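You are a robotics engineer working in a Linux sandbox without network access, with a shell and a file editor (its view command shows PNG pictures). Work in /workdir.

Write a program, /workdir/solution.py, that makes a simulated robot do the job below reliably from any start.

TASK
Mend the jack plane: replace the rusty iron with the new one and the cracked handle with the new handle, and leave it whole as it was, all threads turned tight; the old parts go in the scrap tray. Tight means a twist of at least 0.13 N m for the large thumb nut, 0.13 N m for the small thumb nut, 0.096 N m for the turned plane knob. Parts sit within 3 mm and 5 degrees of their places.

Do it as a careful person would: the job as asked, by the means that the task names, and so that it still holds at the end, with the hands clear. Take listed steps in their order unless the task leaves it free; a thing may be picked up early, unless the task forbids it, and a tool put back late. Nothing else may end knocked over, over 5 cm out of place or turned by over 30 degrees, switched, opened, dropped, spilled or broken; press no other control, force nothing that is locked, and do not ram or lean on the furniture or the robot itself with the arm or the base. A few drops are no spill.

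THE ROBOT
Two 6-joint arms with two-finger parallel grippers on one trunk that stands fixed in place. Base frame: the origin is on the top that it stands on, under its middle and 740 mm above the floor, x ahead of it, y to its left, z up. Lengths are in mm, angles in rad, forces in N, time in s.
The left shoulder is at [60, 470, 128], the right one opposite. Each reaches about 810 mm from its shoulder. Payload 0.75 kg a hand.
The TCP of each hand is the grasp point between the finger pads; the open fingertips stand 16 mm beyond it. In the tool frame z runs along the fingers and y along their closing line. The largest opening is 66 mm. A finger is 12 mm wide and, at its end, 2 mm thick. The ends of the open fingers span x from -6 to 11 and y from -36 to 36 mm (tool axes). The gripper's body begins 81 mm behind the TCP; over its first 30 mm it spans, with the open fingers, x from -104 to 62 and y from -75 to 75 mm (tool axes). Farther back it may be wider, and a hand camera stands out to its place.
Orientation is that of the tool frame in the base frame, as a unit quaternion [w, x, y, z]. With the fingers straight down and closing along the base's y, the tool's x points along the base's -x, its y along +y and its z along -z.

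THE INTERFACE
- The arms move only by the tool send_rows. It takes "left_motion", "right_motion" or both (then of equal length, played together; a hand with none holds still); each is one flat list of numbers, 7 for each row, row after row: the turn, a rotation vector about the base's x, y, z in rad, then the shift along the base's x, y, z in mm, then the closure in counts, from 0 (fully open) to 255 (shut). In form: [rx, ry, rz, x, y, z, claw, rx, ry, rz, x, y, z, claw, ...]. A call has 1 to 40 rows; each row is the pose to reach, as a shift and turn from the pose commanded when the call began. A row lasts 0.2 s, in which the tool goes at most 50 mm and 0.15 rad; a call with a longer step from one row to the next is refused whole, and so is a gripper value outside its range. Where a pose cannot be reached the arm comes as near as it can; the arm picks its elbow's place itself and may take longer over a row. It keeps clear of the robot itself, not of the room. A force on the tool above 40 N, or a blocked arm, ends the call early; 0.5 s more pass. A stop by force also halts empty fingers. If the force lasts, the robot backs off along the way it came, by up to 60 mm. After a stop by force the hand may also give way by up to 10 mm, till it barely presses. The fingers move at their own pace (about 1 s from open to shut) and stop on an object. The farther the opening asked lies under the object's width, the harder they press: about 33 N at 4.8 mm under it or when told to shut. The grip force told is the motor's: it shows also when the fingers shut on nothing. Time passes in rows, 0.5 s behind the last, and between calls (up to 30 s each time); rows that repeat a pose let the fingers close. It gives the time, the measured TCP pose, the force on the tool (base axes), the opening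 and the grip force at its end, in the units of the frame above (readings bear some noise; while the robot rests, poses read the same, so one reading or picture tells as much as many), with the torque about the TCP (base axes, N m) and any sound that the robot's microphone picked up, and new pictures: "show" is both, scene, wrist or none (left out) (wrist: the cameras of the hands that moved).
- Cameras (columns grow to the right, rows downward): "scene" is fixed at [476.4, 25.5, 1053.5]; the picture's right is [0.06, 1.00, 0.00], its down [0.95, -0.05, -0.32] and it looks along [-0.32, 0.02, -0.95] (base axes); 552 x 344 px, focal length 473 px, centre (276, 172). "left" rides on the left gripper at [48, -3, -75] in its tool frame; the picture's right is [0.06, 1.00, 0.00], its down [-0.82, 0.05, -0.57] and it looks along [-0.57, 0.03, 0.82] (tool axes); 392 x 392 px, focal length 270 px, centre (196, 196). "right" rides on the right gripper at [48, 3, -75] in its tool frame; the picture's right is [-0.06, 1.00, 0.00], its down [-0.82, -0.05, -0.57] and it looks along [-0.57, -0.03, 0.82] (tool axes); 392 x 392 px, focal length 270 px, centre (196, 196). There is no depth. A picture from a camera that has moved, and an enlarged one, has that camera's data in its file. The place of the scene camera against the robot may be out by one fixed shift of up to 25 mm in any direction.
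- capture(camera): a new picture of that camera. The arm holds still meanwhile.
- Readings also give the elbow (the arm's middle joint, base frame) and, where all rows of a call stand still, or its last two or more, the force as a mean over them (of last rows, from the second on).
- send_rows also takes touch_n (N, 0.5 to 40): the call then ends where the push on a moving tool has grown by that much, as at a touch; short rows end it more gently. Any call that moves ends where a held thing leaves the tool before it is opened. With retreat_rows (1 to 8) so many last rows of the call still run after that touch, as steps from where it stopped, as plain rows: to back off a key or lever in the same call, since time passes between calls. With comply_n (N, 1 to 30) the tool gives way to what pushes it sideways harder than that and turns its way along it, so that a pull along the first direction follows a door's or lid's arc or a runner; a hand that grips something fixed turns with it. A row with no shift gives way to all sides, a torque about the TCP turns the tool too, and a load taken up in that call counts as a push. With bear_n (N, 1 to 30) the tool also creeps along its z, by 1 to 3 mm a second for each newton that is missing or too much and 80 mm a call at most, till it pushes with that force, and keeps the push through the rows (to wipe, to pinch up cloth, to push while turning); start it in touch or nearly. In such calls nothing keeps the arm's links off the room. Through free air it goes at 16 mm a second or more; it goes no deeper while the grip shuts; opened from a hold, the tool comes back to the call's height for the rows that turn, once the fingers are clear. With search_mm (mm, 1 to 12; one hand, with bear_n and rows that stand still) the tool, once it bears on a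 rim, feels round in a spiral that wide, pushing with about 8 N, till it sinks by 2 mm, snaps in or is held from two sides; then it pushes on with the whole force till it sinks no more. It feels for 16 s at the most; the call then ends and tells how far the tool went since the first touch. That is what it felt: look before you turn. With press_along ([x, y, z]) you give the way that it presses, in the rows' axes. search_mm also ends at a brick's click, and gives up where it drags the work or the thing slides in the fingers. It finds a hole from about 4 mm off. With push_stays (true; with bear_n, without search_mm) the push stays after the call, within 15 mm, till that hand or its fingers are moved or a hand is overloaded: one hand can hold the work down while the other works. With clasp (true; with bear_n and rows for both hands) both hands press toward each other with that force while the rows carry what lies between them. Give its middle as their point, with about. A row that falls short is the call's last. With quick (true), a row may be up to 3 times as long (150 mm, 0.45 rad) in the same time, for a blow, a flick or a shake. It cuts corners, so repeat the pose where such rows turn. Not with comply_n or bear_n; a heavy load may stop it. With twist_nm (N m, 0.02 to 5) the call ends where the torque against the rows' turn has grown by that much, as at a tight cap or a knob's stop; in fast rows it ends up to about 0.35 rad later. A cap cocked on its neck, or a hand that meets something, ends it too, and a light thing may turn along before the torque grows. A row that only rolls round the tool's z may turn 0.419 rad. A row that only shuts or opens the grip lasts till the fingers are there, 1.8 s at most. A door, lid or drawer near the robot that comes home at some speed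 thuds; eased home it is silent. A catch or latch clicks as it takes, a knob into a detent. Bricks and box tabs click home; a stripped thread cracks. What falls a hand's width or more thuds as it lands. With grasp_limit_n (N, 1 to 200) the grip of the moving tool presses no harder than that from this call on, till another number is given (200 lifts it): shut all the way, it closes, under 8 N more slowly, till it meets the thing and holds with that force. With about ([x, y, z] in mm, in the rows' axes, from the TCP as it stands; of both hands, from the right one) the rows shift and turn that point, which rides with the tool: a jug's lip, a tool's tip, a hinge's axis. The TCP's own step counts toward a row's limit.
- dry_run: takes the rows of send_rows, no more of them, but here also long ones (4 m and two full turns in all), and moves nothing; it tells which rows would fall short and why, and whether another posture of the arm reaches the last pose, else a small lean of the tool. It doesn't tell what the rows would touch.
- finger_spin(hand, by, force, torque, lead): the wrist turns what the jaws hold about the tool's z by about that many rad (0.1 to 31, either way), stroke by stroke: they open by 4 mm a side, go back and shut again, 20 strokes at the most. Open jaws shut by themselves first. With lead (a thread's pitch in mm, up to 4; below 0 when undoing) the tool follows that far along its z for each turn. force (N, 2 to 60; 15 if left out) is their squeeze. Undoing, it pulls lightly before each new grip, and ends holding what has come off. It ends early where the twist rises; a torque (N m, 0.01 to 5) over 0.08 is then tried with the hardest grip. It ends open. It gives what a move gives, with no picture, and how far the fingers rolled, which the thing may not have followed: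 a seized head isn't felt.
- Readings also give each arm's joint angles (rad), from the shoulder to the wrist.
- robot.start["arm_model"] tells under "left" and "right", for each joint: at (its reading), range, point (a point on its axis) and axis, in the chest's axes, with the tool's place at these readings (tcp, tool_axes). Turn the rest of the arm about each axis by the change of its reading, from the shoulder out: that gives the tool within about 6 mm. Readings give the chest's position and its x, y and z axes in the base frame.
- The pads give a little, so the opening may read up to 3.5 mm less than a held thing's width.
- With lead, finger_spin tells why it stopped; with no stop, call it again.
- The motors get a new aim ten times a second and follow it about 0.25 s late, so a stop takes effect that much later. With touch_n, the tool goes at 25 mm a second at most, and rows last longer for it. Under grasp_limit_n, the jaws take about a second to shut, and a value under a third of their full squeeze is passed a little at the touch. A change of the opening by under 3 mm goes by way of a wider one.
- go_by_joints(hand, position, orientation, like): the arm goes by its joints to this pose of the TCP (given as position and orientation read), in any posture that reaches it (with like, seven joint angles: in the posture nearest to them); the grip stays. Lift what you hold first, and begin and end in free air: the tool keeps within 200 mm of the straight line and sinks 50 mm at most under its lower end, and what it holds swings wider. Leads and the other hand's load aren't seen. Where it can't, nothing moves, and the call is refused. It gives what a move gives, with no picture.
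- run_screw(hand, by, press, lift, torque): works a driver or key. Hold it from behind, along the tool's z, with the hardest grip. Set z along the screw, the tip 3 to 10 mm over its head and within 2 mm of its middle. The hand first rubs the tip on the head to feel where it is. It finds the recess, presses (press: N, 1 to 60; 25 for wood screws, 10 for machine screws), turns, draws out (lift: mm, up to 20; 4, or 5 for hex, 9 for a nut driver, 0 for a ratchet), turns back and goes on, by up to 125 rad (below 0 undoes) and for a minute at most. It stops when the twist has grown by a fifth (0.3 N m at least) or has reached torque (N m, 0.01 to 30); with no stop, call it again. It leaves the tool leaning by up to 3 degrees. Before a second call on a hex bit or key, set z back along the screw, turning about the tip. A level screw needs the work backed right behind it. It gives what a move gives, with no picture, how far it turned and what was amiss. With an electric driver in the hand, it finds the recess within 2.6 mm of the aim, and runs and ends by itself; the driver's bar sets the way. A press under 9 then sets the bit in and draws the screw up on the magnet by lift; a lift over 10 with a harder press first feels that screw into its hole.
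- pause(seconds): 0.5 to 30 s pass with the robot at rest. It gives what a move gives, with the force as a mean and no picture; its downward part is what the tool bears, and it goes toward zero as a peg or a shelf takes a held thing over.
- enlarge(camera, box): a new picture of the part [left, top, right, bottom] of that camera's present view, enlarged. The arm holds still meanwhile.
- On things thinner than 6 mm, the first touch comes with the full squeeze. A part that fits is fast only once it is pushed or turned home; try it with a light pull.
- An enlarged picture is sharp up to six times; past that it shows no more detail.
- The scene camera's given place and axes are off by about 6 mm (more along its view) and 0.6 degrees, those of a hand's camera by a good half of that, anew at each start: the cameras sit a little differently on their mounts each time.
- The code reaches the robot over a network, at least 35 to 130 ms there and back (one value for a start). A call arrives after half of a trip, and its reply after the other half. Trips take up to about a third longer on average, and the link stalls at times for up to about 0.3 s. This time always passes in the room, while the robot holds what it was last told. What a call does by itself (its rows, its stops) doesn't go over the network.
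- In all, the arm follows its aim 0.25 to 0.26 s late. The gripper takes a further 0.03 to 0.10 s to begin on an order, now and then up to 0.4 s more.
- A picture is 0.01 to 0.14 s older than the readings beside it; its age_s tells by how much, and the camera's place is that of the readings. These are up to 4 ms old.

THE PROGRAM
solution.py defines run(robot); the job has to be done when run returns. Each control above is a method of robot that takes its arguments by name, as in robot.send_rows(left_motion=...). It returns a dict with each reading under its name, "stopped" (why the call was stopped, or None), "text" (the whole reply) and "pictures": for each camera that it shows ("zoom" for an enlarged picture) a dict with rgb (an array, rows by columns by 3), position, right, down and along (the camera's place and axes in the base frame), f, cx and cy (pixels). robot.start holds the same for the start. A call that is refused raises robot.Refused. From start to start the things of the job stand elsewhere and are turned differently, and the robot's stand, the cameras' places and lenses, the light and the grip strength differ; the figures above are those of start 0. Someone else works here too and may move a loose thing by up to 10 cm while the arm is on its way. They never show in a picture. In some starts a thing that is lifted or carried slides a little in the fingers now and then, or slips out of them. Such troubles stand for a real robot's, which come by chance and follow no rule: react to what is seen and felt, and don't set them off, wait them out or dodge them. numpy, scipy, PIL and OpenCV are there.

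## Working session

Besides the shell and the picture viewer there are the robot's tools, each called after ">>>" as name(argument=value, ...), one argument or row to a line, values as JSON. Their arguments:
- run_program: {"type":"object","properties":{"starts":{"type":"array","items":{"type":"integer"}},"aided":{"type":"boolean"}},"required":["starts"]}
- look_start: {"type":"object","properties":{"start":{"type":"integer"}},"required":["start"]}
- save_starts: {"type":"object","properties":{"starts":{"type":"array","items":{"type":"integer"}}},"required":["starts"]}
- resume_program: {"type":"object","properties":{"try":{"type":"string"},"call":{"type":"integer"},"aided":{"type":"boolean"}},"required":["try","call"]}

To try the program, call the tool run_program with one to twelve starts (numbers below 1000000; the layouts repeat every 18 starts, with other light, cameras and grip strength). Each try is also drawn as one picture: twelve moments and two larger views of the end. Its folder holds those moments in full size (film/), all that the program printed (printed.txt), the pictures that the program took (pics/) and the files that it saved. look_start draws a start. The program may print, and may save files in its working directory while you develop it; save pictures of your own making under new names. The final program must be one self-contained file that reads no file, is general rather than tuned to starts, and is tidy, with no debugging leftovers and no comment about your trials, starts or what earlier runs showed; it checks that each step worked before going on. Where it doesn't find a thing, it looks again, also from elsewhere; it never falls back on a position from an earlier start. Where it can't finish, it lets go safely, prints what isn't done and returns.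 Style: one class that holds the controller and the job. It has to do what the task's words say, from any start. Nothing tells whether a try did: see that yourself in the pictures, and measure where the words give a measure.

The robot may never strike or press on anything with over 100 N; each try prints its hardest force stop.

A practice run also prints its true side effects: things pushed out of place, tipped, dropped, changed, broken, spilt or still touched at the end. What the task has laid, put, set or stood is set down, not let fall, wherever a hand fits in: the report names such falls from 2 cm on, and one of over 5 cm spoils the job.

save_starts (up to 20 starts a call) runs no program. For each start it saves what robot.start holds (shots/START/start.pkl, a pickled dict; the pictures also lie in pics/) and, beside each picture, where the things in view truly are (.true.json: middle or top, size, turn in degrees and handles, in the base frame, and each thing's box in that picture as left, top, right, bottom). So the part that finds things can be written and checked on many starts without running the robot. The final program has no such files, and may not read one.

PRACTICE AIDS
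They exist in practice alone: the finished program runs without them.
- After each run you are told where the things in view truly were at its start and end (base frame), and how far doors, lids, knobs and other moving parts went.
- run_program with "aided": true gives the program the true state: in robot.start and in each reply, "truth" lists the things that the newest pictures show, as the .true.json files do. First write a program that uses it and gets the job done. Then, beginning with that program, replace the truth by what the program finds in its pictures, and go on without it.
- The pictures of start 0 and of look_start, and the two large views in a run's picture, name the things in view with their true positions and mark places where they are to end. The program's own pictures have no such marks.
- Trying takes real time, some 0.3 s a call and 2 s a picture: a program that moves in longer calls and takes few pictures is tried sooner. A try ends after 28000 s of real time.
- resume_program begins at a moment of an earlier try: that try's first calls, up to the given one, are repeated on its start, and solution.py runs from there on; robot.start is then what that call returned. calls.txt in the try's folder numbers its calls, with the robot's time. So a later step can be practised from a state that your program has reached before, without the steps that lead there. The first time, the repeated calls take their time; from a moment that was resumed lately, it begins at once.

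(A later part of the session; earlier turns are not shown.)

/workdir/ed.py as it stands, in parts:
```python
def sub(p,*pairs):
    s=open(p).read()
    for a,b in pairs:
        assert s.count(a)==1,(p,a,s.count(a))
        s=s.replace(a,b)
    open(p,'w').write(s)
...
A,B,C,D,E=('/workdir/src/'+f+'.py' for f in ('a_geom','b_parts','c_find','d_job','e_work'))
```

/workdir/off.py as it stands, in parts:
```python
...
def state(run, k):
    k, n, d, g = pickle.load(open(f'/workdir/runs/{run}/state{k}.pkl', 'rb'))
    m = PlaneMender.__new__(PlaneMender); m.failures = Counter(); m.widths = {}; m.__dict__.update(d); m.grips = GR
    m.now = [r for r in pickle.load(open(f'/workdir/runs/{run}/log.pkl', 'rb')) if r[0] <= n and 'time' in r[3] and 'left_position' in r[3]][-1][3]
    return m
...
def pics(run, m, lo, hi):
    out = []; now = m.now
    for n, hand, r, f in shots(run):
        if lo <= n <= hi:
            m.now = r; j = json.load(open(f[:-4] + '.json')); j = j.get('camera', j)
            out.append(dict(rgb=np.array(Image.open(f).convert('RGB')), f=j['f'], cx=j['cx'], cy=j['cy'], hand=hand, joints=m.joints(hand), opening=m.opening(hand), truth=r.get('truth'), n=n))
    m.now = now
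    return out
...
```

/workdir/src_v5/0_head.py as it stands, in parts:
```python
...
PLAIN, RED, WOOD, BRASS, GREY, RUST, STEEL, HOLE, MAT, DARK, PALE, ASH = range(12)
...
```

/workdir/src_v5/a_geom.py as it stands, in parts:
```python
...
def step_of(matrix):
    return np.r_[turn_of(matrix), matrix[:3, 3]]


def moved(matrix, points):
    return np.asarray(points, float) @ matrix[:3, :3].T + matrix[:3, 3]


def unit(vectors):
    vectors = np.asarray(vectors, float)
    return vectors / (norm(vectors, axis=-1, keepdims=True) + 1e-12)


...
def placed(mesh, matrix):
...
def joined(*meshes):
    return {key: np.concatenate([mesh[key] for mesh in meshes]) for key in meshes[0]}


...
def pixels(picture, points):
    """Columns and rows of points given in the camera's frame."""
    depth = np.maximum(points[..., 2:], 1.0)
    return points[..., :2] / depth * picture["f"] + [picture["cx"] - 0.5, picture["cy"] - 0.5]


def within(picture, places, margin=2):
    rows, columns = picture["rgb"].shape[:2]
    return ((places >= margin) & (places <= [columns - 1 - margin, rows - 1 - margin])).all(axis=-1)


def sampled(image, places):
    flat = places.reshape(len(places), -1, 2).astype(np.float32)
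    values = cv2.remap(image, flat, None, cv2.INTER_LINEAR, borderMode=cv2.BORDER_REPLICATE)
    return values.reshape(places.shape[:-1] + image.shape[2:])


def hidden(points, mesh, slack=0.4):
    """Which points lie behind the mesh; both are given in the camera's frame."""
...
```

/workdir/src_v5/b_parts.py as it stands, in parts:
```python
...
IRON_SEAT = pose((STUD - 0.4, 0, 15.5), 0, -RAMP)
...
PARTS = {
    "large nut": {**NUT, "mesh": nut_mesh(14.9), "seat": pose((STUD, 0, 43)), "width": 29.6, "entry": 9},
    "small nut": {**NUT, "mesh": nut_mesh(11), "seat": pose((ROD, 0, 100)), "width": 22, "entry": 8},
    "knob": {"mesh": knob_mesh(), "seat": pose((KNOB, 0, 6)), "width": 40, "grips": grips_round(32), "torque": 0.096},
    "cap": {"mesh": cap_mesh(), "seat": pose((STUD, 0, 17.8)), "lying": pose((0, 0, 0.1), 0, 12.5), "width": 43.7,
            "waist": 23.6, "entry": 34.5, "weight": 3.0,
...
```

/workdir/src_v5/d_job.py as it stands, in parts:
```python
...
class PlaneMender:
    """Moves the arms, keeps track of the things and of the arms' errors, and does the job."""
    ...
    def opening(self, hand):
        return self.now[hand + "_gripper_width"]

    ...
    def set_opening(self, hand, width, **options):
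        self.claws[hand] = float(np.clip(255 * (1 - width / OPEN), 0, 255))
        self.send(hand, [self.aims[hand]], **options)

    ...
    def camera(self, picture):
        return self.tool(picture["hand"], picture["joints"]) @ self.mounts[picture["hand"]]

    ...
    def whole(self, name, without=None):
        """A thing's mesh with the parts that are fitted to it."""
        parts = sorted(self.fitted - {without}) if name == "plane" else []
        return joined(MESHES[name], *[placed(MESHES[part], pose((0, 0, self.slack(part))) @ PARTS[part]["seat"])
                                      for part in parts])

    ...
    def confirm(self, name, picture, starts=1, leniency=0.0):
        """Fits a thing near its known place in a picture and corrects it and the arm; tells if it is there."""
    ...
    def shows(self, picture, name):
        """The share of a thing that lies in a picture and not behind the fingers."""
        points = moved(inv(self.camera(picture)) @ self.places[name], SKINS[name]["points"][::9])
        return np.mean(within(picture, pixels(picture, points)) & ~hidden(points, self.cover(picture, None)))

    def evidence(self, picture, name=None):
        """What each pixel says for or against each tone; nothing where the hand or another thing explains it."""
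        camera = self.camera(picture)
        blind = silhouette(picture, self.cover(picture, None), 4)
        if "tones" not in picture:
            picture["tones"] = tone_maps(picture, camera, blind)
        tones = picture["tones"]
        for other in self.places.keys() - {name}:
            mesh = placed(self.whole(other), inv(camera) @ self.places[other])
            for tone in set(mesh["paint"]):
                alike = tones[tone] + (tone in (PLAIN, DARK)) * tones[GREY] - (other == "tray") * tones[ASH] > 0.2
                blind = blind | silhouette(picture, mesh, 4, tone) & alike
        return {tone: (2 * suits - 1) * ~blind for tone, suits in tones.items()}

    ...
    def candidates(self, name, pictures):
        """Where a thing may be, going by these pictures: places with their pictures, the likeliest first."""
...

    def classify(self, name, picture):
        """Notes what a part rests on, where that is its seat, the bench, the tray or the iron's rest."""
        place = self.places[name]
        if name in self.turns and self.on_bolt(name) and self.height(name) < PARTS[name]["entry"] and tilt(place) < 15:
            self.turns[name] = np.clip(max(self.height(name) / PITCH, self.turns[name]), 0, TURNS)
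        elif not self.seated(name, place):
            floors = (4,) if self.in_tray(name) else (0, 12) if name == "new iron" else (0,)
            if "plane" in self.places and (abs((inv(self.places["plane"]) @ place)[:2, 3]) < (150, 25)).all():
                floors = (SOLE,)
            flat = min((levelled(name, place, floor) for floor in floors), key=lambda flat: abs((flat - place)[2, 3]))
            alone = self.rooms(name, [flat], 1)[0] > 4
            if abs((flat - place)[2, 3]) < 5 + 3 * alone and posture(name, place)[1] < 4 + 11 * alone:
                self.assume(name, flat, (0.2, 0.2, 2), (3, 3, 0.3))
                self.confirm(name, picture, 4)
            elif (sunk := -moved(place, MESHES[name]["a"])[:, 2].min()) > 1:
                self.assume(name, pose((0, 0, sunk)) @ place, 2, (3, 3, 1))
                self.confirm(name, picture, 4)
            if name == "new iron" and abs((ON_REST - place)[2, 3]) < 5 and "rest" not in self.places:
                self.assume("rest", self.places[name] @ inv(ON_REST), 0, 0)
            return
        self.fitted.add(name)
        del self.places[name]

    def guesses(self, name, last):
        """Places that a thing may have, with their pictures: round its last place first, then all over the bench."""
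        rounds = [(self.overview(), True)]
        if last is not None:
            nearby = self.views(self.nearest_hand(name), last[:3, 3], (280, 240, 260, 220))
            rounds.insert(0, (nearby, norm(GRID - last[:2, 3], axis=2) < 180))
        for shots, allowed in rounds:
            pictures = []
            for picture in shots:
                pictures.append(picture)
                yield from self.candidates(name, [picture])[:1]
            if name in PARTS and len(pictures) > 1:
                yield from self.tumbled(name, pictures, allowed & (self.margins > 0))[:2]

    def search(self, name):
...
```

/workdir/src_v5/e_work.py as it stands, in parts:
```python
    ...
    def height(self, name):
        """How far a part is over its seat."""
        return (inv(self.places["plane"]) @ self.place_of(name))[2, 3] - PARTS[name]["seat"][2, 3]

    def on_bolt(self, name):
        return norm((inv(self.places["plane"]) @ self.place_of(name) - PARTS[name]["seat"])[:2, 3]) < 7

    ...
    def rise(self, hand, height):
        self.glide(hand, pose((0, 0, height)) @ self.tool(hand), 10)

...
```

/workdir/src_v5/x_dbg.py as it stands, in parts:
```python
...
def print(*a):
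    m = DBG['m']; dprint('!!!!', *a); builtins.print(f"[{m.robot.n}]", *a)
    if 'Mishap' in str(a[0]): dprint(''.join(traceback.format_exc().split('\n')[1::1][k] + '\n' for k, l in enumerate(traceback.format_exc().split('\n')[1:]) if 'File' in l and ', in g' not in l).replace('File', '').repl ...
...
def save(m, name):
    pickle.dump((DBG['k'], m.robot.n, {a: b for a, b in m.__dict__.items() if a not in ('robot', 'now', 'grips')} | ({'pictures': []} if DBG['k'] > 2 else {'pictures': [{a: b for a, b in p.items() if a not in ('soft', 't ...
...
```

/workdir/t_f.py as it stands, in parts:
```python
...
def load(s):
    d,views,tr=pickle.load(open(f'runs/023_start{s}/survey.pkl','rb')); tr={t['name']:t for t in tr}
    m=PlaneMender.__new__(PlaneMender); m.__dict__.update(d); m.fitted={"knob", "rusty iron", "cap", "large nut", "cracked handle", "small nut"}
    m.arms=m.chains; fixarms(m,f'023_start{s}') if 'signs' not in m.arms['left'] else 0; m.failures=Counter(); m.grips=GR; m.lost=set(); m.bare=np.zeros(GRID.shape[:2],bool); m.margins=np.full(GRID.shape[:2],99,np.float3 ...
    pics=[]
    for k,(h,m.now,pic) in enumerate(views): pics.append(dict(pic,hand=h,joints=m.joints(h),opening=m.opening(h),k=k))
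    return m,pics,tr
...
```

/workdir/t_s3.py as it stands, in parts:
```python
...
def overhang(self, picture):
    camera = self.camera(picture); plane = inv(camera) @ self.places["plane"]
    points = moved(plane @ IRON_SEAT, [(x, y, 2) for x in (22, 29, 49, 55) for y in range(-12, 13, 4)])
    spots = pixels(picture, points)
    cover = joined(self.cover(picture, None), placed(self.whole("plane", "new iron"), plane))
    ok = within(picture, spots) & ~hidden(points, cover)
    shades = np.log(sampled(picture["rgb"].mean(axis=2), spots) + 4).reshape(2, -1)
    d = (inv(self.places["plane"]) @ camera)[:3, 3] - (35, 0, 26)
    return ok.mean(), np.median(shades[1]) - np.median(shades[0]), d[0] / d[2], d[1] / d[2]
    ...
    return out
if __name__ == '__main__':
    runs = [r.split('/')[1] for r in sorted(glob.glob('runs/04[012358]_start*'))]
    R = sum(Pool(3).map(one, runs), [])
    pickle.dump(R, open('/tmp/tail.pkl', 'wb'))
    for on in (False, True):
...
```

```bash
cd /workdir && cat > t_s4.py <<'EOF'
from off import *
from multiprocessing import Pool
R = pickle.load(open('/tmp/tail.pkl', 'rb'))
def one(r):
    m = state(r[1], 7); m.held = {}; m.fitted -= {'new iron', 'cap'}
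    p = pics(r[1], m, r[2], r[2])[0]; m.confirm('plane', p, 6, 0.1); m.evidence(p)
    seat = m.places['plane'] @ IRON_SEAT; view = inv(m.camera(p)) @ seat
    spots = pixels(p, moved(view, [(x, y, 2) for x in (49, 55) for y in range(-12, 13, 4)]))
    steel = sampled(p['tones'][STEEL].astype(np.float32), spots).mean()
    sh = lambda xs: np.median(np.log(sampled(p['rgb'].mean(axis=2), pixels(p, moved(view, [(x, y, 2) for x in xs for y in range(-12, 13, 4)]))) + 4))
    u, v = np.meshgrid(np.arange(-80, 80, 0.8), np.arange(-37, 37, 0.8))
    px = pixels(p, moved(view, np.dstack([u, v, 0 * u + 2]))).astype(np.float32)
    im = cv2.remap(p['rgb'], px[..., 0] - .5, px[..., 1] - .5, cv2.INTER_CUBIC)
    end = sh((54, 56)) - sh((64, 66))
    cv2.putText(im, f"{r[1][-3:]} {r[2]} {r[4]} s{steel:.1f} e{end:.2f}", (2, 12), 0, .38, (255, 255, 0), 1)
    return r[0], steel, r[4], end, im
if __name__ == '__main__':
    R = [r for r in R if np.hypot(r[5], r[6]) < 0.8]
    O = Pool(3).map(one, R)
    for on in (False, True):
        a = np.array([o[1:4] for o in O if o[0] == on]); print(on, len(a)); print(np.percentile(a, [0, 5, 50, 95, 100], axis=0).T)
    neg = sorted((o for o in O if not o[0]), key=lambda o: -o[2])[:18]; pos = sorted((o for o in O if o[0]), key=lambda o: o[3])[:6]
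    ims = [o[4] for o in neg + pos]
    Image.fromarray(np.vstack([np.hstack(ims[i:i + 6]) for i in range(0, 24, 6)])).save('m.png')
EOF
time python3 t_s4.py
```

```text
False 39
[[ 0.    0.    0.02  0.11  0.31]
 [-0.74 -0.69 -0.51 -0.19 -0.15]
 [-0.16 -0.11 -0.04  0.33  0.9 ]]
True 54
[[ 1.    1.    1.    1.    1.  ]
 [-0.07 -0.05 -0.01  0.3   0.47]
 [ 0.39  0.41  0.63  1.59  2.14]]
real	0m53.200s
user	1m37.395s
sys	0m6.007s
```

View /workdir/m.png

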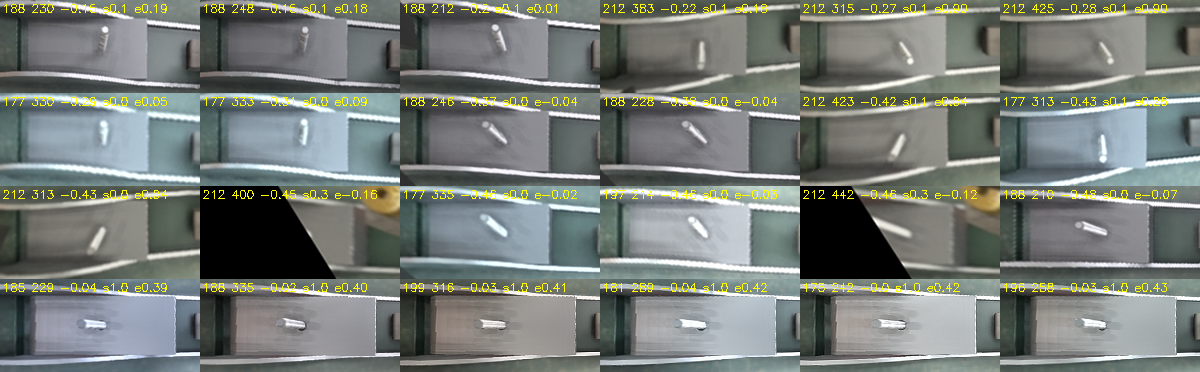

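```bash
cd /workdir && python3 - <<'EOF'
from ed import *
sub(D, ('''            mesh = placed(self.whole(other), inv(camera) @ self.places[other])
            for tone in set(mesh["paint"]):
                alike = tones[tone] + (tone in (PLAIN, DARK)) * tones[GREY] - (other == "tray") * tones[ASH] > 0.2
''', '''            mesh = placed(self.whole(other), inv(camera) @ self.places[other])
            sought = tones[ASH] * (name == "cracked handle" and other in ("plane", "tray"))
            for tone in set(mesh["paint"]):
                alike = tones[tone] + (tone in (PLAIN, DARK)) * tones[GREY] - sought > 0.2
'''),
('''    def classify(self, name, picture):
''', '''    def overhangs(self, picture):
        """Whether a steep picture shows steel behind the frog, as it does with the new iron on its seat."""
        self.evidence(picture)
        if self.shows(picture, "plane") < 0.5 or not self.confirm("plane", picture, 12):
            return False
        plane = inv(self.camera(picture)) @ self.places["plane"]
        tail = moved(plane @ IRON_SEAT, list(product((49, 55), range(-12, 13, 4), (2,))))
        cover, spots = joined(self.cover(picture, None), placed(self.whole("plane"), plane)), pixels(picture, tail)
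        steel = sampled(np.float32(picture["tones"][STEEL]), spots) * within(picture, spots) * ~hidden(tail, cover)
        return steel.mean() > 0.8 and unit(tail[0]) @ plane[:3, 2] < -0.8

    def classify(self, name, picture):
'''),
('''                yield from self.candidates(name, [picture])[:1]
''', '''                yield from self.candidates(name, [picture])[:1]
                if name == "new iron" and self.overhangs(picture):
                    yield self.places["plane"] @ IRON_SEAT, picture
'''))
EOF
cat > src/x_bolt.py <<'EOF'


def _drop(m, hand, why):
    name = m.held[hand][0]
    DBG.setdefault('drops', []).append((name, why))
    w = 255 * (1 - (m.opening(hand) + 8) / 66); h = m.height(name)
    m.now = m.robot.send_rows(**{hand + '_motion': np.ravel([np.r_[np.zeros(6), max(w, 0)]] * 3).tolist()})
    m.rise(hand, 5)
    m.set_opening(hand, 0 if h > 30 and 'handle' not in name else m.opening(hand))
    raise RuntimeError(f"INJECTED drop of {name} at {why}, height {h:.0f}")
_pull, _lower, _thread = PlaneMender.pull, PlaneMender.lower, PlaneMender.thread
def _dice(m, name):
    return np.random.default_rng([int(m.robot.start['pictures']['scene']['rgb'].sum()), len(name), ord(name[0])]).random()
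def pull(m, hand, goal, **o):
    r = _pull(m, hand, goal, **o); name = m.held[hand][0]
    if name in ('cap', 'rusty iron', 'cracked handle') and (name, 'lift') not in DBG.get('drops', []) and m.on_bolt(name) and m.height(name) > (0.3 + 0.75 * _dice(m, name)) * PARTS[name]['entry']:
        _drop(m, hand, 'lift')
    return r
def lower(m, hand, name, *a, **o):
    r = _lower(m, hand, name, *a, **o)
    if name not in m.turns and (name, 'fit') not in DBG.get('drops', []) and _dice(m, name + 'x') > 0.4: _drop(m, hand, 'fit')
    return r
def thread(m, hand, name, depth, attempt, **o):
    if name not in m.turns and (name, 'fit') not in DBG.get('drops', []) and _dice(m, name + 'x') <= 0.4: _drop(m, hand, 'fit')
    return _thread(m, hand, name, depth, attempt, **o)
PlaneMender.pull, PlaneMender.lower, PlaneMender.thread = pull, lower, thread
EOF
./build.sh && cat > t_s.py <<'EOF'
from off import *
run = '048_start238'
m = state(run, '10r499'); name = 'cracked handle'
m.held = {}
m.places[name] = m.places['plane'] @ PARTS[name]['seat']
for p in pics(run, m, 505, 512):
    print(p['n'], [(step_of(inv(m.places[name]) @ c[0]).round(1).tolist()) for c in m.candidates(name, [p])[:2]])
R = [r for r in pickle.load(open('/tmp/tail.pkl', 'rb'))]
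import collections; C = collections.Counter()
for r in R[::2]:
    m = state(r[1], 7); m.held = {}; m.fitted -= {'new iron', 'cap'}
    C[r[0], bool(np.hypot(r[5], r[6]) < 0.7), bool(m.overhangs(pics(r[1], m, r[2], r[2])[0]))] += 1
print('seated, steep, said', C)
EOF
python3 t_s.py; sed -n 330,360p src/e_work.py; grep -n "def on_bolt" -A8 src/[de]*.py
```

```text
2076 solution.py
505 []
507 [[-0.0, -0.0, 0.0, 1.1, 0.7, -0.0]]
509 [[-0.0, -0.0, -0.0, 1.6, 0.6, 1.0], [-0.1, 0.2, -0.1, -19.5, -9.6, -5.4]]
511 [[-0.0, 0.0, 0.0, 0.7, 0.2, -0.7], [0.0, 0.0, -0.1, -1.5, 4.7, -7.1]]
seated, steep, said Counter({(True, True, True): 30, (False, True, False): 18, (False, False, False): 6, (True, False, False): 5})
        seat, grip = self.places["plane"] @ pose((*aside, height)) @ PARTS[name]["seat"], self.held[hand][1]
        if name not in self.turns:
            return seat @ pose(yaw=yaw) @ inv(grip)
        return seat @ gripping((0, 0, -FINGERTIP), heading(inv(seat) @ self.tool(hand)) + 180) @ pose(-grip[:3, 3])

    def thread(self, hand, name, depth, attempt, **options):
        """Feeds the load's hole so far over the end of its bolt, a little aside on later attempts.

        The shoulder alone makes the last of the way, since each further joint would scatter it sideways."""
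        entry = PARTS[name]["entry"]
        inward = unit(moved(inv(self.places["plane"]), (*SHOULDERS[hand], 0))[:2] - PARTS[name]["seat"][:2, 3])
        aside = 0.4 * inward + moved(pose(yaw=137 * attempt), (0.75 * np.sqrt(max(attempt - 1, 0)), 0, 0))[:2]
        self.glide(hand, self.over_seat(hand, name, entry + 5), 8)
        self.look(hand, "plane")
        joints = self.reach(hand, self.over_seat(hand, name, entry - 1, aside), self.joints(hand))
        self.settle(hand, self.tool(hand, self.dipped(hand, joints, -4.5)), 0.45, self.held[hand][1][:3, 3], 10)
        self.play(hand, [self.dipped(hand, self.joints(hand), self.height(name) - entry + depth)], 2.5, **options)

    def lower(self, hand, name, height, pace, yaw=0.0):
        """Lowers the load along its bolt; gives how far it stays over that height."""
        self.glide(hand, self.over_seat(hand, name, height, yaw=yaw), pace)
        self.look(hand, "plane")
        return self.height(name) - height

    def jiggle(self, hand, name, height, pace, allowance):
        """Lowers the load to that height, and turns it to and fro about its bolt if it catches on the way."""
        for yaw in (0, 2, 0, -2, 0, 4, 0, -4, 0):
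            if self.lower(hand, name, height, pace, yaw) < allowance and yaw == 0:
                return
        raise RuntimeError(f"the {name} does not go down to its seat")

src/e_work.py:7:    def on_bolt(self, name):
src/e_work.py-8-        return norm((inv(self.places["plane"]) @ self.place_of(name) - PARTS[name]["seat"])[:2, 3]) < 7
src/e_work.py-9-
src/e_work.py-10-    def in_tray(self, name):
src/e_work.py-11-        points = moved(inv(self.places["tray"]) @ self.place_of(name), FOOTPRINTS[name])
src/e_work.py-12-        return name in self.places and (abs(points.mean(axis=0)[:2]) < (70, 95)).all() and points[:, 2].min() < 14
src/e_work.py-13-
src/e_work.py-14-    def lies_ready(self, name):
src/e_work.py-15-        """Whether a part rests the right way up on the mat, with room round it."""
```

```bash
cd /workdir && ./build.sh src/x_dbg.py src/x_bolt.py
```

```text
2197 solution.py
```

>>> run_program(
  starts=[246,247,248,249,250,251,252,254,255,259],
  aided=true,
)

```text
start 246: the program ran to its end; ended at 923 s after 338 calls; force stops 0; side effects: none; picture: runs/049_start246/film.png
truly, at the start (base frame, mm): jack plane middle [114.0, -17.0, 54.0], turned 82.0 degrees; new iron middle [115.0, 311.0, 14.0], turned 84.0 degrees; lever cap middle [111.0, -40.0, 26.0], turned 82.0 degrees; new handle middle [-5.0, 156.0, 47.0], turned -178.0 degrees; turned plane knob middle [97.0, -136.0, 32.0], turned 82.0 degrees; large thumb nut middle [112.0, -33.0, 50.0], turned 82.0 degrees; small thumb nut middle [128.0, 80.0, 107.0], turned 82.0 degrees; rusty iron middle [112.0, -34.0, 16.0], turned 82.0 degrees; cracked handle middle [128.0, 80.0, 53.0], turned 82.0 degrees; scrap top [160.0, -280.0, 4.0], turned 90.0 degrees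; scrap tray middle [160.0, -280.0, 14.0], turned 90.0 degrees; iron rest middle [85.0, 314.0, 6.0], turned 84.0 degrees
truly, at the end (base frame, mm): jack plane middle [127.0, -64.0, 69.0], turned 83.0 degrees; new iron middle [115.0, 311.0, 14.0], turned 84.0 degrees; lever cap middle [123.0, -90.0, 43.0], turned 83.0 degrees; new handle middle [-5.0, 156.0, 47.0], turned -178.0 degrees; turned plane knob middle [112.0, -185.0, 58.0], turned 83.0 degrees; large thumb nut middle [125.0, -80.0, 71.0], turned -96.0 degrees; small thumb nut middle [139.0, 38.0, 112.0], turned 83.0 degrees; rusty iron middle [125.0, -85.0, 32.0], turned 83.0 degrees; cracked handle middle [139.0, 33.0, 58.0], turned 83.0 degrees; scrap top [160.0, -289.0, 4.0], turned 92.0 degrees; scrap tray middle [160.0, -289.0, 14.0], turned 92.0 degrees; iron rest middle [85.0, 314.0, 6.0], turned 84.0 degrees
[124] Mishap: 'right'.
[148] Mishap: 'right'.
[187] Mishap: 'right'.
[223] Mishap: 'right'.
[259] Mishap: 'right'.
[297] Mishap: 'right'.
[334] Mishap: 'right'.
[335] Mishap: the right arm stopped in row 8 (right hand): the arm was blocked; the commanded pose is now the measured one.
[338] Not done: set aside large nut, set aside cap, scrap rusty iron, fit new iron, fit cap, screw on large nut, set aside small nut, scrap cracked handle, fit new handle, screw on small nut, screw on knob, screw on large nut.

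start 247: the program ran to its end; ended at 778 s after 316 calls; force stops 0; side effects: none; picture: runs/049_start247/film.png
truly, at the start (base frame, mm): jack plane middle [164.0, 83.0, 54.0], turned 107.0 degrees; new iron middle [301.0, 309.0, 14.0], turned 82.0 degrees; lever cap middle [170.0, 61.0, 26.0], turned 107.0 degrees; new handle middle [127.0, 333.0, 47.0], turned -109.0 degrees; turned plane knob middle [198.0, -32.0, 32.0], turned 107.0 degrees; large thumb nut middle [168.0, 67.0, 50.0], turned 107.0 degrees; small thumb nut middle [135.0, 177.0, 107.0], turned 107.0 degrees; rusty iron middle [168.0, 67.0, 16.0], turned 107.0 degrees; cracked handle middle [135.0, 177.0, 53.0], turned 107.0 degrees; scrap top [210.0, -230.0, 4.0], turned 90.0 degrees; iron rest middle [272.0, 313.0, 6.0], turned 82.0 degrees; scrap tray middle [210.0, -230.0, 14.0], turned 90.0 degrees
truly, at the end (base frame, mm): jack plane middle [163.0, 106.0, 54.0], turned 112.0 degrees; new iron middle [301.0, 309.0, 14.0], turned 82.0 degrees; lever cap middle [171.0, 84.0, 26.0], turned 112.0 degrees; new handle middle [127.0, 333.0, 47.0], turned -109.0 degrees; turned plane knob middle [208.0, -6.0, 32.0], turned 112.0 degrees; large thumb nut middle [169.0, 91.0, 55.0], turned -68.0 degrees; small thumb nut middle [127.0, 197.0, 107.0], turned 112.0 degrees; rusty iron middle [169.0, 90.0, 16.0], turned 112.0 degrees; cracked handle middle [127.0, 197.0, 53.0], turned 112.0 degrees; scrap top [210.0, -230.0, 4.0], turned 90.0 degrees; iron rest middle [272.0, 313.0, 6.0], turned 82.0 degrees; scrap tray middle [210.0, -230.0, 14.0], turned 90.0 degrees
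[120] Mishap: 'left'.
[143] Mishap: 'left'.
[176] Mishap: 'left'.
[211] Mishap: 'left'.
[244] Mishap: 'left'.
[279] Mishap: 'left'.
[311] Mishap: 'left'.
[312] Mishap: the left arm stopped in row 7 (left hand): the arm was blocked; the commanded pose is now the measured one.
[316] Not done: set aside large nut, set aside cap, scrap rusty iron, fit new iron, fit cap, screw on large nut, set aside small nut, scrap cracked handle, fit new handle, screw on small nut, screw on knob, screw on large nut.

start 248: the program ran to its end; ended at 984 s after 382 calls; force stops 0; side effects: pl wheel is still touched; picture: runs/049_start248/film.png
truly, at the start (base frame, mm): jack plane middle [109.0, 36.0, 54.0], turned 99.0 degrees; new iron middle [103.0, 286.0, 14.0], turned 112.0 degrees; lever cap middle [113.0, 14.0, 26.0], turned 99.0 degrees; new handle middle [240.0, 95.0, 47.0], turned 114.0 degrees; turned plane knob middle [128.0, -82.0, 32.0], turned 99.0 degrees; large thumb nut middle [112.0, 20.0, 50.0], turned 99.0 degrees; small thumb nut middle [94.0, 133.0, 107.0], turned 99.0 degrees; rusty iron middle [112.0, 20.0, 16.0], turned 99.0 degrees; cracked handle middle [94.0, 133.0, 53.0], turned 99.0 degrees; scrap top [160.0, -230.0, 4.0], turned 90.0 degrees; scrap tray middle [160.0, -230.0, 14.0], turned 90.0 degrees; iron rest middle [76.0, 274.0, 6.0], turned 112.0 degrees
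truly, at the end (base frame, mm): jack plane middle [110.0, 35.0, 54.0], turned 99.0 degrees; new iron middle [103.0, 286.0, 14.0], turned 112.0 degrees; lever cap middle [114.0, 12.0, 26.0], turned 99.0 degrees; new handle middle [240.0, 95.0, 47.0], turned 114.0 degrees; turned plane knob middle [129.0, -84.0, 32.0], turned 99.0 degrees; large thumb nut middle [314.0, 438.0, 305.0], turned -97.0 degrees; small thumb nut middle [94.0, 132.0, 107.0], turned 99.0 degrees; rusty iron middle [113.0, 18.0, 16.0], turned 99.0 degrees; cracked handle middle [94.0, 132.0, 53.0], turned 99.0 degrees; scrap top [160.0, -230.0, 4.0], turned 90.0 degrees; scrap tray middle [160.0, -230.0, 14.0], turned 90.0 degrees; iron rest middle [76.0, 274.0, 6.0], turned 112.0 degrees
[160] Mishap: 'left'.
[182] Mishap: 'left'.
[219] Mishap: 'left'.
[257] Mishap: 'left'.
[288] Mishap: the large nut is not where it was.
[320] Mishap: 'left'.
[380] Mishap: 'left'.
[382] Not done: set aside large nut, set aside cap, scrap rusty iron, fit new iron, fit cap, screw on large nut, set aside small nut, scrap cracked handle, fit new handle, screw on small nut, screw on knob, screw on large nut.

start 249: the program ran to its end; ended at 952 s after 376 calls; force stops 0; side effects: pl wheel is still touched; picture: runs/049_start249/film.png
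truly, at the start (base frame, mm): jack plane middle [139.0, 92.0, 54.0], turned 78.0 degrees; new iron middle [262.0, 335.0, 14.0], turned 89.0 degrees; lever cap middle [135.0, 70.0, 26.0], turned 78.0 degrees; new handle middle [91.0, 114.0, 30.0], turned 141.0 degrees; turned plane knob middle [115.0, -26.0, 32.0], turned 78.0 degrees; large thumb nut middle [136.0, 76.0, 50.0], turned 78.0 degrees; small thumb nut middle [159.0, 188.0, 107.0], turned 78.0 degrees; rusty iron middle [136.0, 75.0, 16.0], turned 78.0 degrees; cracked handle middle [159.0, 188.0, 53.0], turned 78.0 degrees; scrap top [160.0, -230.0, 4.0], turned 90.0 degrees; iron rest middle [232.0, 336.0, 6.0], turned 89.0 degrees; scrap tray middle [160.0, -230.0, 14.0], turned 90.0 degrees
truly, at the end (base frame, mm): jack plane middle [330.0, 429.0, 278.0], turned -8.0 degrees; new iron middle [262.0, 335.0, 14.0], turned 89.0 degrees; lever cap middle [298.0, 432.0, 261.0], turned -8.0 degrees; new handle middle [24.0, 176.0, 47.0], turned 45.0 degrees; turned plane knob middle [211.0, 445.0, 302.0], turned -8.0 degrees; large thumb nut middle [316.0, 431.0, 285.0], turned 164.0 degrees; small thumb nut middle [440.0, 414.0, 291.0], turned -8.0 degrees; rusty iron middle [300.0, 432.0, 249.0], turned -8.0 degrees; cracked handle middle [420.0, 416.0, 241.0], turned -8.0 degrees; scrap top [160.0, -230.0, 4.0], turned 90.0 degrees; iron rest middle [232.0, 336.0, 6.0], turned 89.0 degrees; scrap tray middle [160.0, -230.0, 14.0], turned 90.0 degrees
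[181] Mishap: 'left'.
[204] Mishap: 'left'.
[237] Mishap: 'left'.
[272] Mishap: 'left'.
[305] Mishap: 'left'.
[341] Mishap: 'left'.
[374] Mishap: 'left'.
[376] Not done: set aside large nut, set aside cap, scrap rusty iron, fit new iron, fit cap, screw on large nut, set aside small nut, scrap cracked handle, fit new handle, screw on small nut, screw on knob, screw on large nut.

start 250: the program ran to its end; ended at 833 s after 323 calls; force stops 0; side effects: none; picture: runs/049_start250/film.png
truly, at the start (base frame, mm): jack plane middle [198.0, -7.0, 54.0], turned 97.0 degrees; new iron middle [208.0, 346.0, 14.0], turned 106.0 degrees; lever cap middle [201.0, -29.0, 26.0], turned 97.0 degrees; new handle middle [57.0, 128.0, 47.0], turned -160.0 degrees; turned plane knob middle [214.0, -126.0, 32.0], turned 97.0 degrees; large thumb nut middle [200.0, -23.0, 50.0], turned 97.0 degrees; small thumb nut middle [185.0, 90.0, 107.0], turned 97.0 degrees; rusty iron middle [200.0, -23.0, 16.0], turned 97.0 degrees; cracked handle middle [185.0, 90.0, 53.0], turned 97.0 degrees; scrap top [210.0, -280.0, 4.0], turned 90.0 degrees; scrap tray middle [210.0, -280.0, 14.0], turned 90.0 degrees; iron rest middle [180.0, 337.0, 6.0], turned 106.0 degrees
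truly, at the end (base frame, mm): jack plane middle [210.0, -59.0, 69.0], turned 99.0 degrees; new iron middle [208.0, 346.0, 14.0], turned 106.0 degrees; lever cap middle [214.0, -85.0, 43.0], turned 98.0 degrees; new handle middle [57.0, 128.0, 47.0], turned -160.0 degrees; turned plane knob middle [228.0, -179.0, 58.0], turned 99.0 degrees; large thumb nut middle [212.0, -75.0, 72.0], turned -71.0 degrees; small thumb nut middle [194.0, 43.0, 112.0], turned 99.0 degrees; rusty iron middle [212.0, -80.0, 32.0], turned 99.0 degrees; cracked handle middle [194.0, 37.0, 58.0], turned 99.0 degrees; scrap top [210.0, -280.0, 4.0], turned 90.0 degrees; iron rest middle [180.0, 337.0, 6.0], turned 106.0 degrees; scrap tray middle [210.0, -280.0, 14.0], turned 90.0 degrees
[121] Mishap: 'right'.
[143] Mishap: 'right'.
[179] Mishap: 'right'.
[219] Mishap: 'right'.
[250] Mishap: 'right'.
[285] Mishap: 'right'.
[319] Mishap: 'right'.
[320] Mishap: the right arm stopped in row 8 (right hand): the arm was blocked; the commanded pose is now the measured one.
[323] Not done: set aside large nut, set aside cap, scrap rusty iron, fit new iron, fit cap, screw on large nut, set aside small nut, scrap cracked handle, fit new handle, screw on small nut, screw on knob, screw on large nut.

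start 251: the program ran to its end; ended at 771 s after 314 calls; force stops 0; side effects: none; picture: runs/049_start251/film.png
truly, at the start (base frame, mm): jack plane middle [166.0, 23.0, 54.0], turned 77.0 degrees; new iron middle [184.0, 303.0, 14.0], turned 64.0 degrees; lever cap middle [161.0, 2.0, 26.0], turned 77.0 degrees; new handle middle [10.0, 128.0, 47.0], turned 116.0 degrees; turned plane knob middle [140.0, -94.0, 32.0], turned 77.0 degrees; large thumb nut middle [162.0, 8.0, 50.0], turned 77.0 degrees; small thumb nut middle [187.0, 119.0, 107.0], turned 77.0 degrees; rusty iron middle [162.0, 7.0, 16.0], turned 77.0 degrees; cracked handle middle [187.0, 119.0, 53.0], turned 77.0 degrees; scrap top [160.0, -280.0, 4.0], turned 90.0 degrees; iron rest middle [157.0, 316.0, 6.0], turned 64.0 degrees; scrap tray middle [160.0, -280.0, 14.0], turned 90.0 degrees
truly, at the end (base frame, mm): jack plane middle [183.0, 54.0, 54.0], turned 96.0 degrees; new iron middle [184.0, 303.0, 14.0], turned 64.0 degrees; lever cap middle [186.0, 31.0, 26.0], turned 98.0 degrees; new handle middle [10.0, 128.0, 47.0], turned 116.0 degrees; turned plane knob middle [195.0, -66.0, 32.0], turned 96.0 degrees; large thumb nut middle [184.0, 38.0, 55.0], turned -97.0 degrees; small thumb nut middle [172.0, 151.0, 107.0], turned 96.0 degrees; rusty iron middle [184.0, 36.0, 16.0], turned 97.0 degrees; cracked handle middle [172.0, 151.0, 53.0], turned 96.0 degrees; scrap top [160.0, -280.0, 4.0], turned 90.0 degrees; iron rest middle [157.0, 316.0, 6.0], turned 64.0 degrees; scrap tray middle [160.0, -280.0, 14.0], turned 90.0 degrees
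[122] Mishap: 'left'.
[144] Mishap: 'left'.
[177] Mishap: 'left'.
[210] Mishap: 'left'.
[244] Mishap: 'left'.
[275] Mishap: 'left'.
[309] Mishap: 'left'.
[310] Mishap: the left arm stopped in row 9 (left hand): the arm was blocked; the commanded pose is now the measured one.
[314] Not done: set aside large nut, set aside cap, scrap rusty iron, fit new iron, fit cap, screw on large nut, set aside small nut, scrap cracked handle, fit new handle, screw on small nut, screw on knob, screw on large nut.

start 252: the program ran to its end; ended at 898 s after 346 calls; force stops 0; side effects: none; picture: runs/049_start252/film.png
truly, at the start (base frame, mm): jack plane middle [164.0, -20.0, 54.0], turned 113.0 degrees; new iron middle [243.0, 322.0, 14.0], turned 75.0 degrees; lever cap middle [173.0, -41.0, 26.0], turned 113.0 degrees; new handle middle [53.0, 199.0, 47.0], turned -3.0 degrees; turned plane knob middle [212.0, -130.0, 32.0], turned 113.0 degrees; large thumb nut middle [171.0, -35.0, 50.0], turned 113.0 degrees; small thumb nut middle [126.0, 70.0, 107.0], turned 113.0 degrees; rusty iron middle [171.0, -35.0, 16.0], turned 113.0 degrees; cracked handle middle [126.0, 70.0, 53.0], turned 113.0 degrees; scrap top [210.0, -280.0, 4.0], turned 90.0 degrees; scrap tray middle [210.0, -280.0, 14.0], turned 90.0 degrees; iron rest middle [214.0, 330.0, 6.0], turned 75.0 degrees
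truly, at the end (base frame, mm): jack plane middle [182.0, -66.0, 69.0], turned 112.0 degrees; new iron middle [243.0, 322.0, 14.0], turned 75.0 degrees; lever cap middle [191.0, -90.0, 43.0], turned 110.0 degrees; new handle middle [53.0, 199.0, 47.0], turned -3.0 degrees; turned plane knob middle [226.0, -179.0, 58.0], turned 112.0 degrees; large thumb nut middle [188.0, -81.0, 71.0], turned -66.0 degrees; small thumb nut middle [145.0, 30.0, 112.0], turned 112.0 degrees; rusty iron middle [189.0, -86.0, 32.0], turned 110.0 degrees; cracked handle middle [146.0, 24.0, 58.0], turned 112.0 degrees; scrap top [210.0, -286.0, 4.0], turned 91.0 degrees; iron rest middle [214.0, 330.0, 6.0], turned 75.0 degrees; scrap tray middle [210.0, -286.0, 14.0], turned 91.0 degrees
[129] Mishap: 'right'.
[150] Mishap: 'right'.
[189] Mishap: 'right'.
[225] Mishap: 'right'.
[265] Mishap: 'right'.
[304] Mishap: 'right'.
[342] Mishap: 'right'.
[343] Mishap: the right arm stopped in row 8 (right hand): the arm was blocked; the commanded pose is now the measured one.
[346] Not done: set aside large nut, set aside cap, scrap rusty iron, fit new iron, fit cap, screw on large nut, set aside small nut, scrap cracked handle, fit new handle, screw on small nut, screw on knob, screw on large nut.

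start 254: the program ran to its end; ended at 887 s after 339 calls; force stops 0; side effects: none; picture: runs/049_start254/film.png
truly, at the start (base frame, mm): jack plane middle [161.0, 28.0, 54.0], turned 111.0 degrees; new iron middle [262.0, 318.0, 14.0], turned 107.0 degrees; lever cap middle [170.0, 7.0, 26.0], turned 111.0 degrees; new handle middle [33.0, 146.0, 47.0], turned -96.0 degrees; turned plane knob middle [205.0, -84.0, 32.0], turned 111.0 degrees; large thumb nut middle [167.0, 13.0, 50.0], turned 111.0 degrees; small thumb nut middle [125.0, 119.0, 107.0], turned 111.0 degrees; rusty iron middle [167.0, 13.0, 16.0], turned 111.0 degrees; cracked handle middle [125.0, 119.0, 53.0], turned 111.0 degrees; scrap top [160.0, -230.0, 4.0], turned 90.0 degrees; iron rest middle [233.0, 309.0, 6.0], turned 107.0 degrees; scrap tray middle [160.0, -230.0, 14.0], turned 90.0 degrees
truly, at the end (base frame, mm): jack plane middle [183.0, 56.0, 54.0], turned 126.0 degrees; new iron middle [262.0, 318.0, 14.0], turned 107.0 degrees; lever cap middle [196.0, 37.0, 26.0], turned 125.0 degrees; new handle middle [33.0, 146.0, 47.0], turned -96.0 degrees; turned plane knob middle [254.0, -40.0, 32.0], turned 126.0 degrees; large thumb nut middle [193.0, 43.0, 55.0], turned -35.0 degrees; small thumb nut middle [125.0, 135.0, 107.0], turned 126.0 degrees; rusty iron middle [194.0, 42.0, 16.0], turned 126.0 degrees; cracked handle middle [125.0, 135.0, 53.0], turned 126.0 degrees; scrap top [160.0, -230.0, 4.0], turned 90.0 degrees; iron rest middle [233.0, 309.0, 6.0], turned 107.0 degrees; scrap tray middle [160.0, -230.0, 14.0], turned 90.0 degrees
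[130] Mishap: 'left'.
[155] Mishap: 'left'.
[191] Mishap: 'left'.
[226] Mishap: 'left'.
[264] Mishap: 'left'.
[299] Mishap: 'left'.
[334] Mishap: 'left'.
[335] Mishap: the left arm stopped in row 9 (left hand): the arm was blocked; the commanded pose is now the measured one.
[339] Not done: set aside large nut, set aside cap, scrap rusty iron, fit new iron, fit cap, screw on large nut, set aside small nut, scrap cracked handle, fit new handle, screw on small nut, screw on knob, screw on large nut.

start 255: the program ran to its end; ended at 833 s after 334 calls; force stops 0; side effects: none; picture: runs/049_start255/film.png
truly, at the start (base frame, mm): jack plane middle [145.0, 60.0, 54.0], turned 100.0 degrees; new iron middle [214.0, 352.0, 14.0], turned 101.0 degrees; lever cap middle [149.0, 38.0, 26.0], turned 100.0 degrees; new handle middle [274.0, 29.0, 47.0], turned 114.0 degrees; turned plane knob middle [166.0, -58.0, 32.0], turned 100.0 degrees; large thumb nut middle [147.0, 44.0, 50.0], turned 100.0 degrees; small thumb nut middle [127.0, 156.0, 107.0], turned 100.0 degrees; rusty iron middle [148.0, 43.0, 16.0], turned 100.0 degrees; cracked handle middle [127.0, 156.0, 53.0], turned 100.0 degrees; scrap top [160.0, -230.0, 4.0], turned 90.0 degrees; scrap tray middle [160.0, -230.0, 14.0], turned 90.0 degrees; iron rest middle [184.0, 346.0, 6.0], turned 101.0 degrees
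truly, at the end (base frame, mm): jack plane middle [158.0, 86.0, 54.0], turned 110.0 degrees; new iron middle [214.0, 352.0, 14.0], turned 101.0 degrees; lever cap middle [166.0, 64.0, 26.0], turned 109.0 degrees; new handle middle [274.0, 29.0, 47.0], turned 114.0 degrees; turned plane knob middle [199.0, -27.0, 32.0], turned 110.0 degrees; large thumb nut middle [164.0, 71.0, 55.0], turned -67.0 degrees; small thumb nut middle [125.0, 178.0, 107.0], turned 110.0 degrees; rusty iron middle [164.0, 69.0, 16.0], turned 109.0 degrees; cracked handle middle [125.0, 178.0, 53.0], turned 110.0 degrees; scrap top [160.0, -230.0, 4.0], turned 90.0 degrees; iron rest middle [184.0, 346.0, 6.0], turned 101.0 degrees; scrap tray middle [160.0, -230.0, 14.0], turned 90.0 degrees
[126] Mishap: 'left'.
[148] Mishap: 'left'.
[181] Mishap: 'left'.
[219] Mishap: 'left'.
[257] Mishap: 'left'.
[297] Mishap: 'left'.
[329] Mishap: 'left'.
[330] Mishap: the left arm stopped in row 8 (left hand): the arm was blocked; the commanded pose is now the measured one.
[334] Not done: set aside large nut, set aside cap, scrap rusty iron, fit new iron, fit cap, screw on large nut, set aside small nut, scrap cracked handle, fit new handle, screw on small nut, screw on knob, screw on large nut.

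start 259: the program ran to its end; ended at 927 s after 355 calls; force stops 0; side effects: none; picture: runs/049_start259/film.png
truly, at the start (base frame, mm): jack plane middle [111.0, -23.0, 54.0], turned -94.0 degrees; new iron middle [36.0, -264.0, 14.0], turned -114.0 degrees; lever cap middle [113.0, -1.0, 26.0], turned -94.0 degrees; new handle middle [208.0, -319.0, 47.0], turned 31.0 degrees; turned plane knob middle [120.0, 96.0, 32.0], turned -94.0 degrees; large thumb nut middle [113.0, -7.0, 50.0], turned -94.0 degrees; small thumb nut middle [104.0, -121.0, 107.0], turned -94.0 degrees; rusty iron middle [113.0, -7.0, 16.0], turned -94.0 degrees; cracked handle middle [104.0, -121.0, 53.0], turned -94.0 degrees; scrap top [40.0, 230.0, 4.0], turned -90.0 degrees; plane leaflet middle [333.0, 23.0, 133.0], turned -90.0 degrees; scrap tray middle [40.0, 230.0, 14.0], turned -90.0 degrees; iron rest middle [63.0, -277.0, 6.0], turned -114.0 degrees
truly, at the end (base frame, mm): jack plane middle [138.0, -50.0, 54.0], turned -92.0 degrees; new iron middle [36.0, -264.0, 14.0], turned -114.0 degrees; lever cap middle [139.0, -27.0, 26.0], turned -91.0 degrees; new handle middle [208.0, -319.0, 47.0], turned 31.0 degrees; turned plane knob middle [143.0, 70.0, 32.0], turned -92.0 degrees; large thumb nut middle [138.0, -34.0, 56.0], turned 173.0 degrees; small thumb nut middle [134.0, -148.0, 107.0], turned -92.0 degrees; rusty iron middle [138.0, -33.0, 16.0], turned -92.0 degrees; cracked handle middle [134.0, -148.0, 53.0], turned -92.0 degrees; scrap top [40.0, 230.0, 4.0], turned -90.0 degrees; iron rest middle [63.0, -277.0, 6.0], turned -114.0 degrees
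[140] Mishap: 'right'.
[164] Mishap: 'right'.
[199] Mishap: 'right'.
[236] Mishap: 'right'.
[272] Mishap: 'right'.
[309] Mishap: 'right'.
[351] Mishap: 'right'.
[352] Mishap: the right arm stopped in row 8 (right hand): the arm was blocked; the commanded pose is now the measured one.
[355] Not done: set aside large nut, set aside cap, scrap rusty iron, fit new iron, fit cap, screw on large nut, set aside small nut, scrap cracked handle, fit new handle, screw on small nut, screw on knob, screw on large nut.
```

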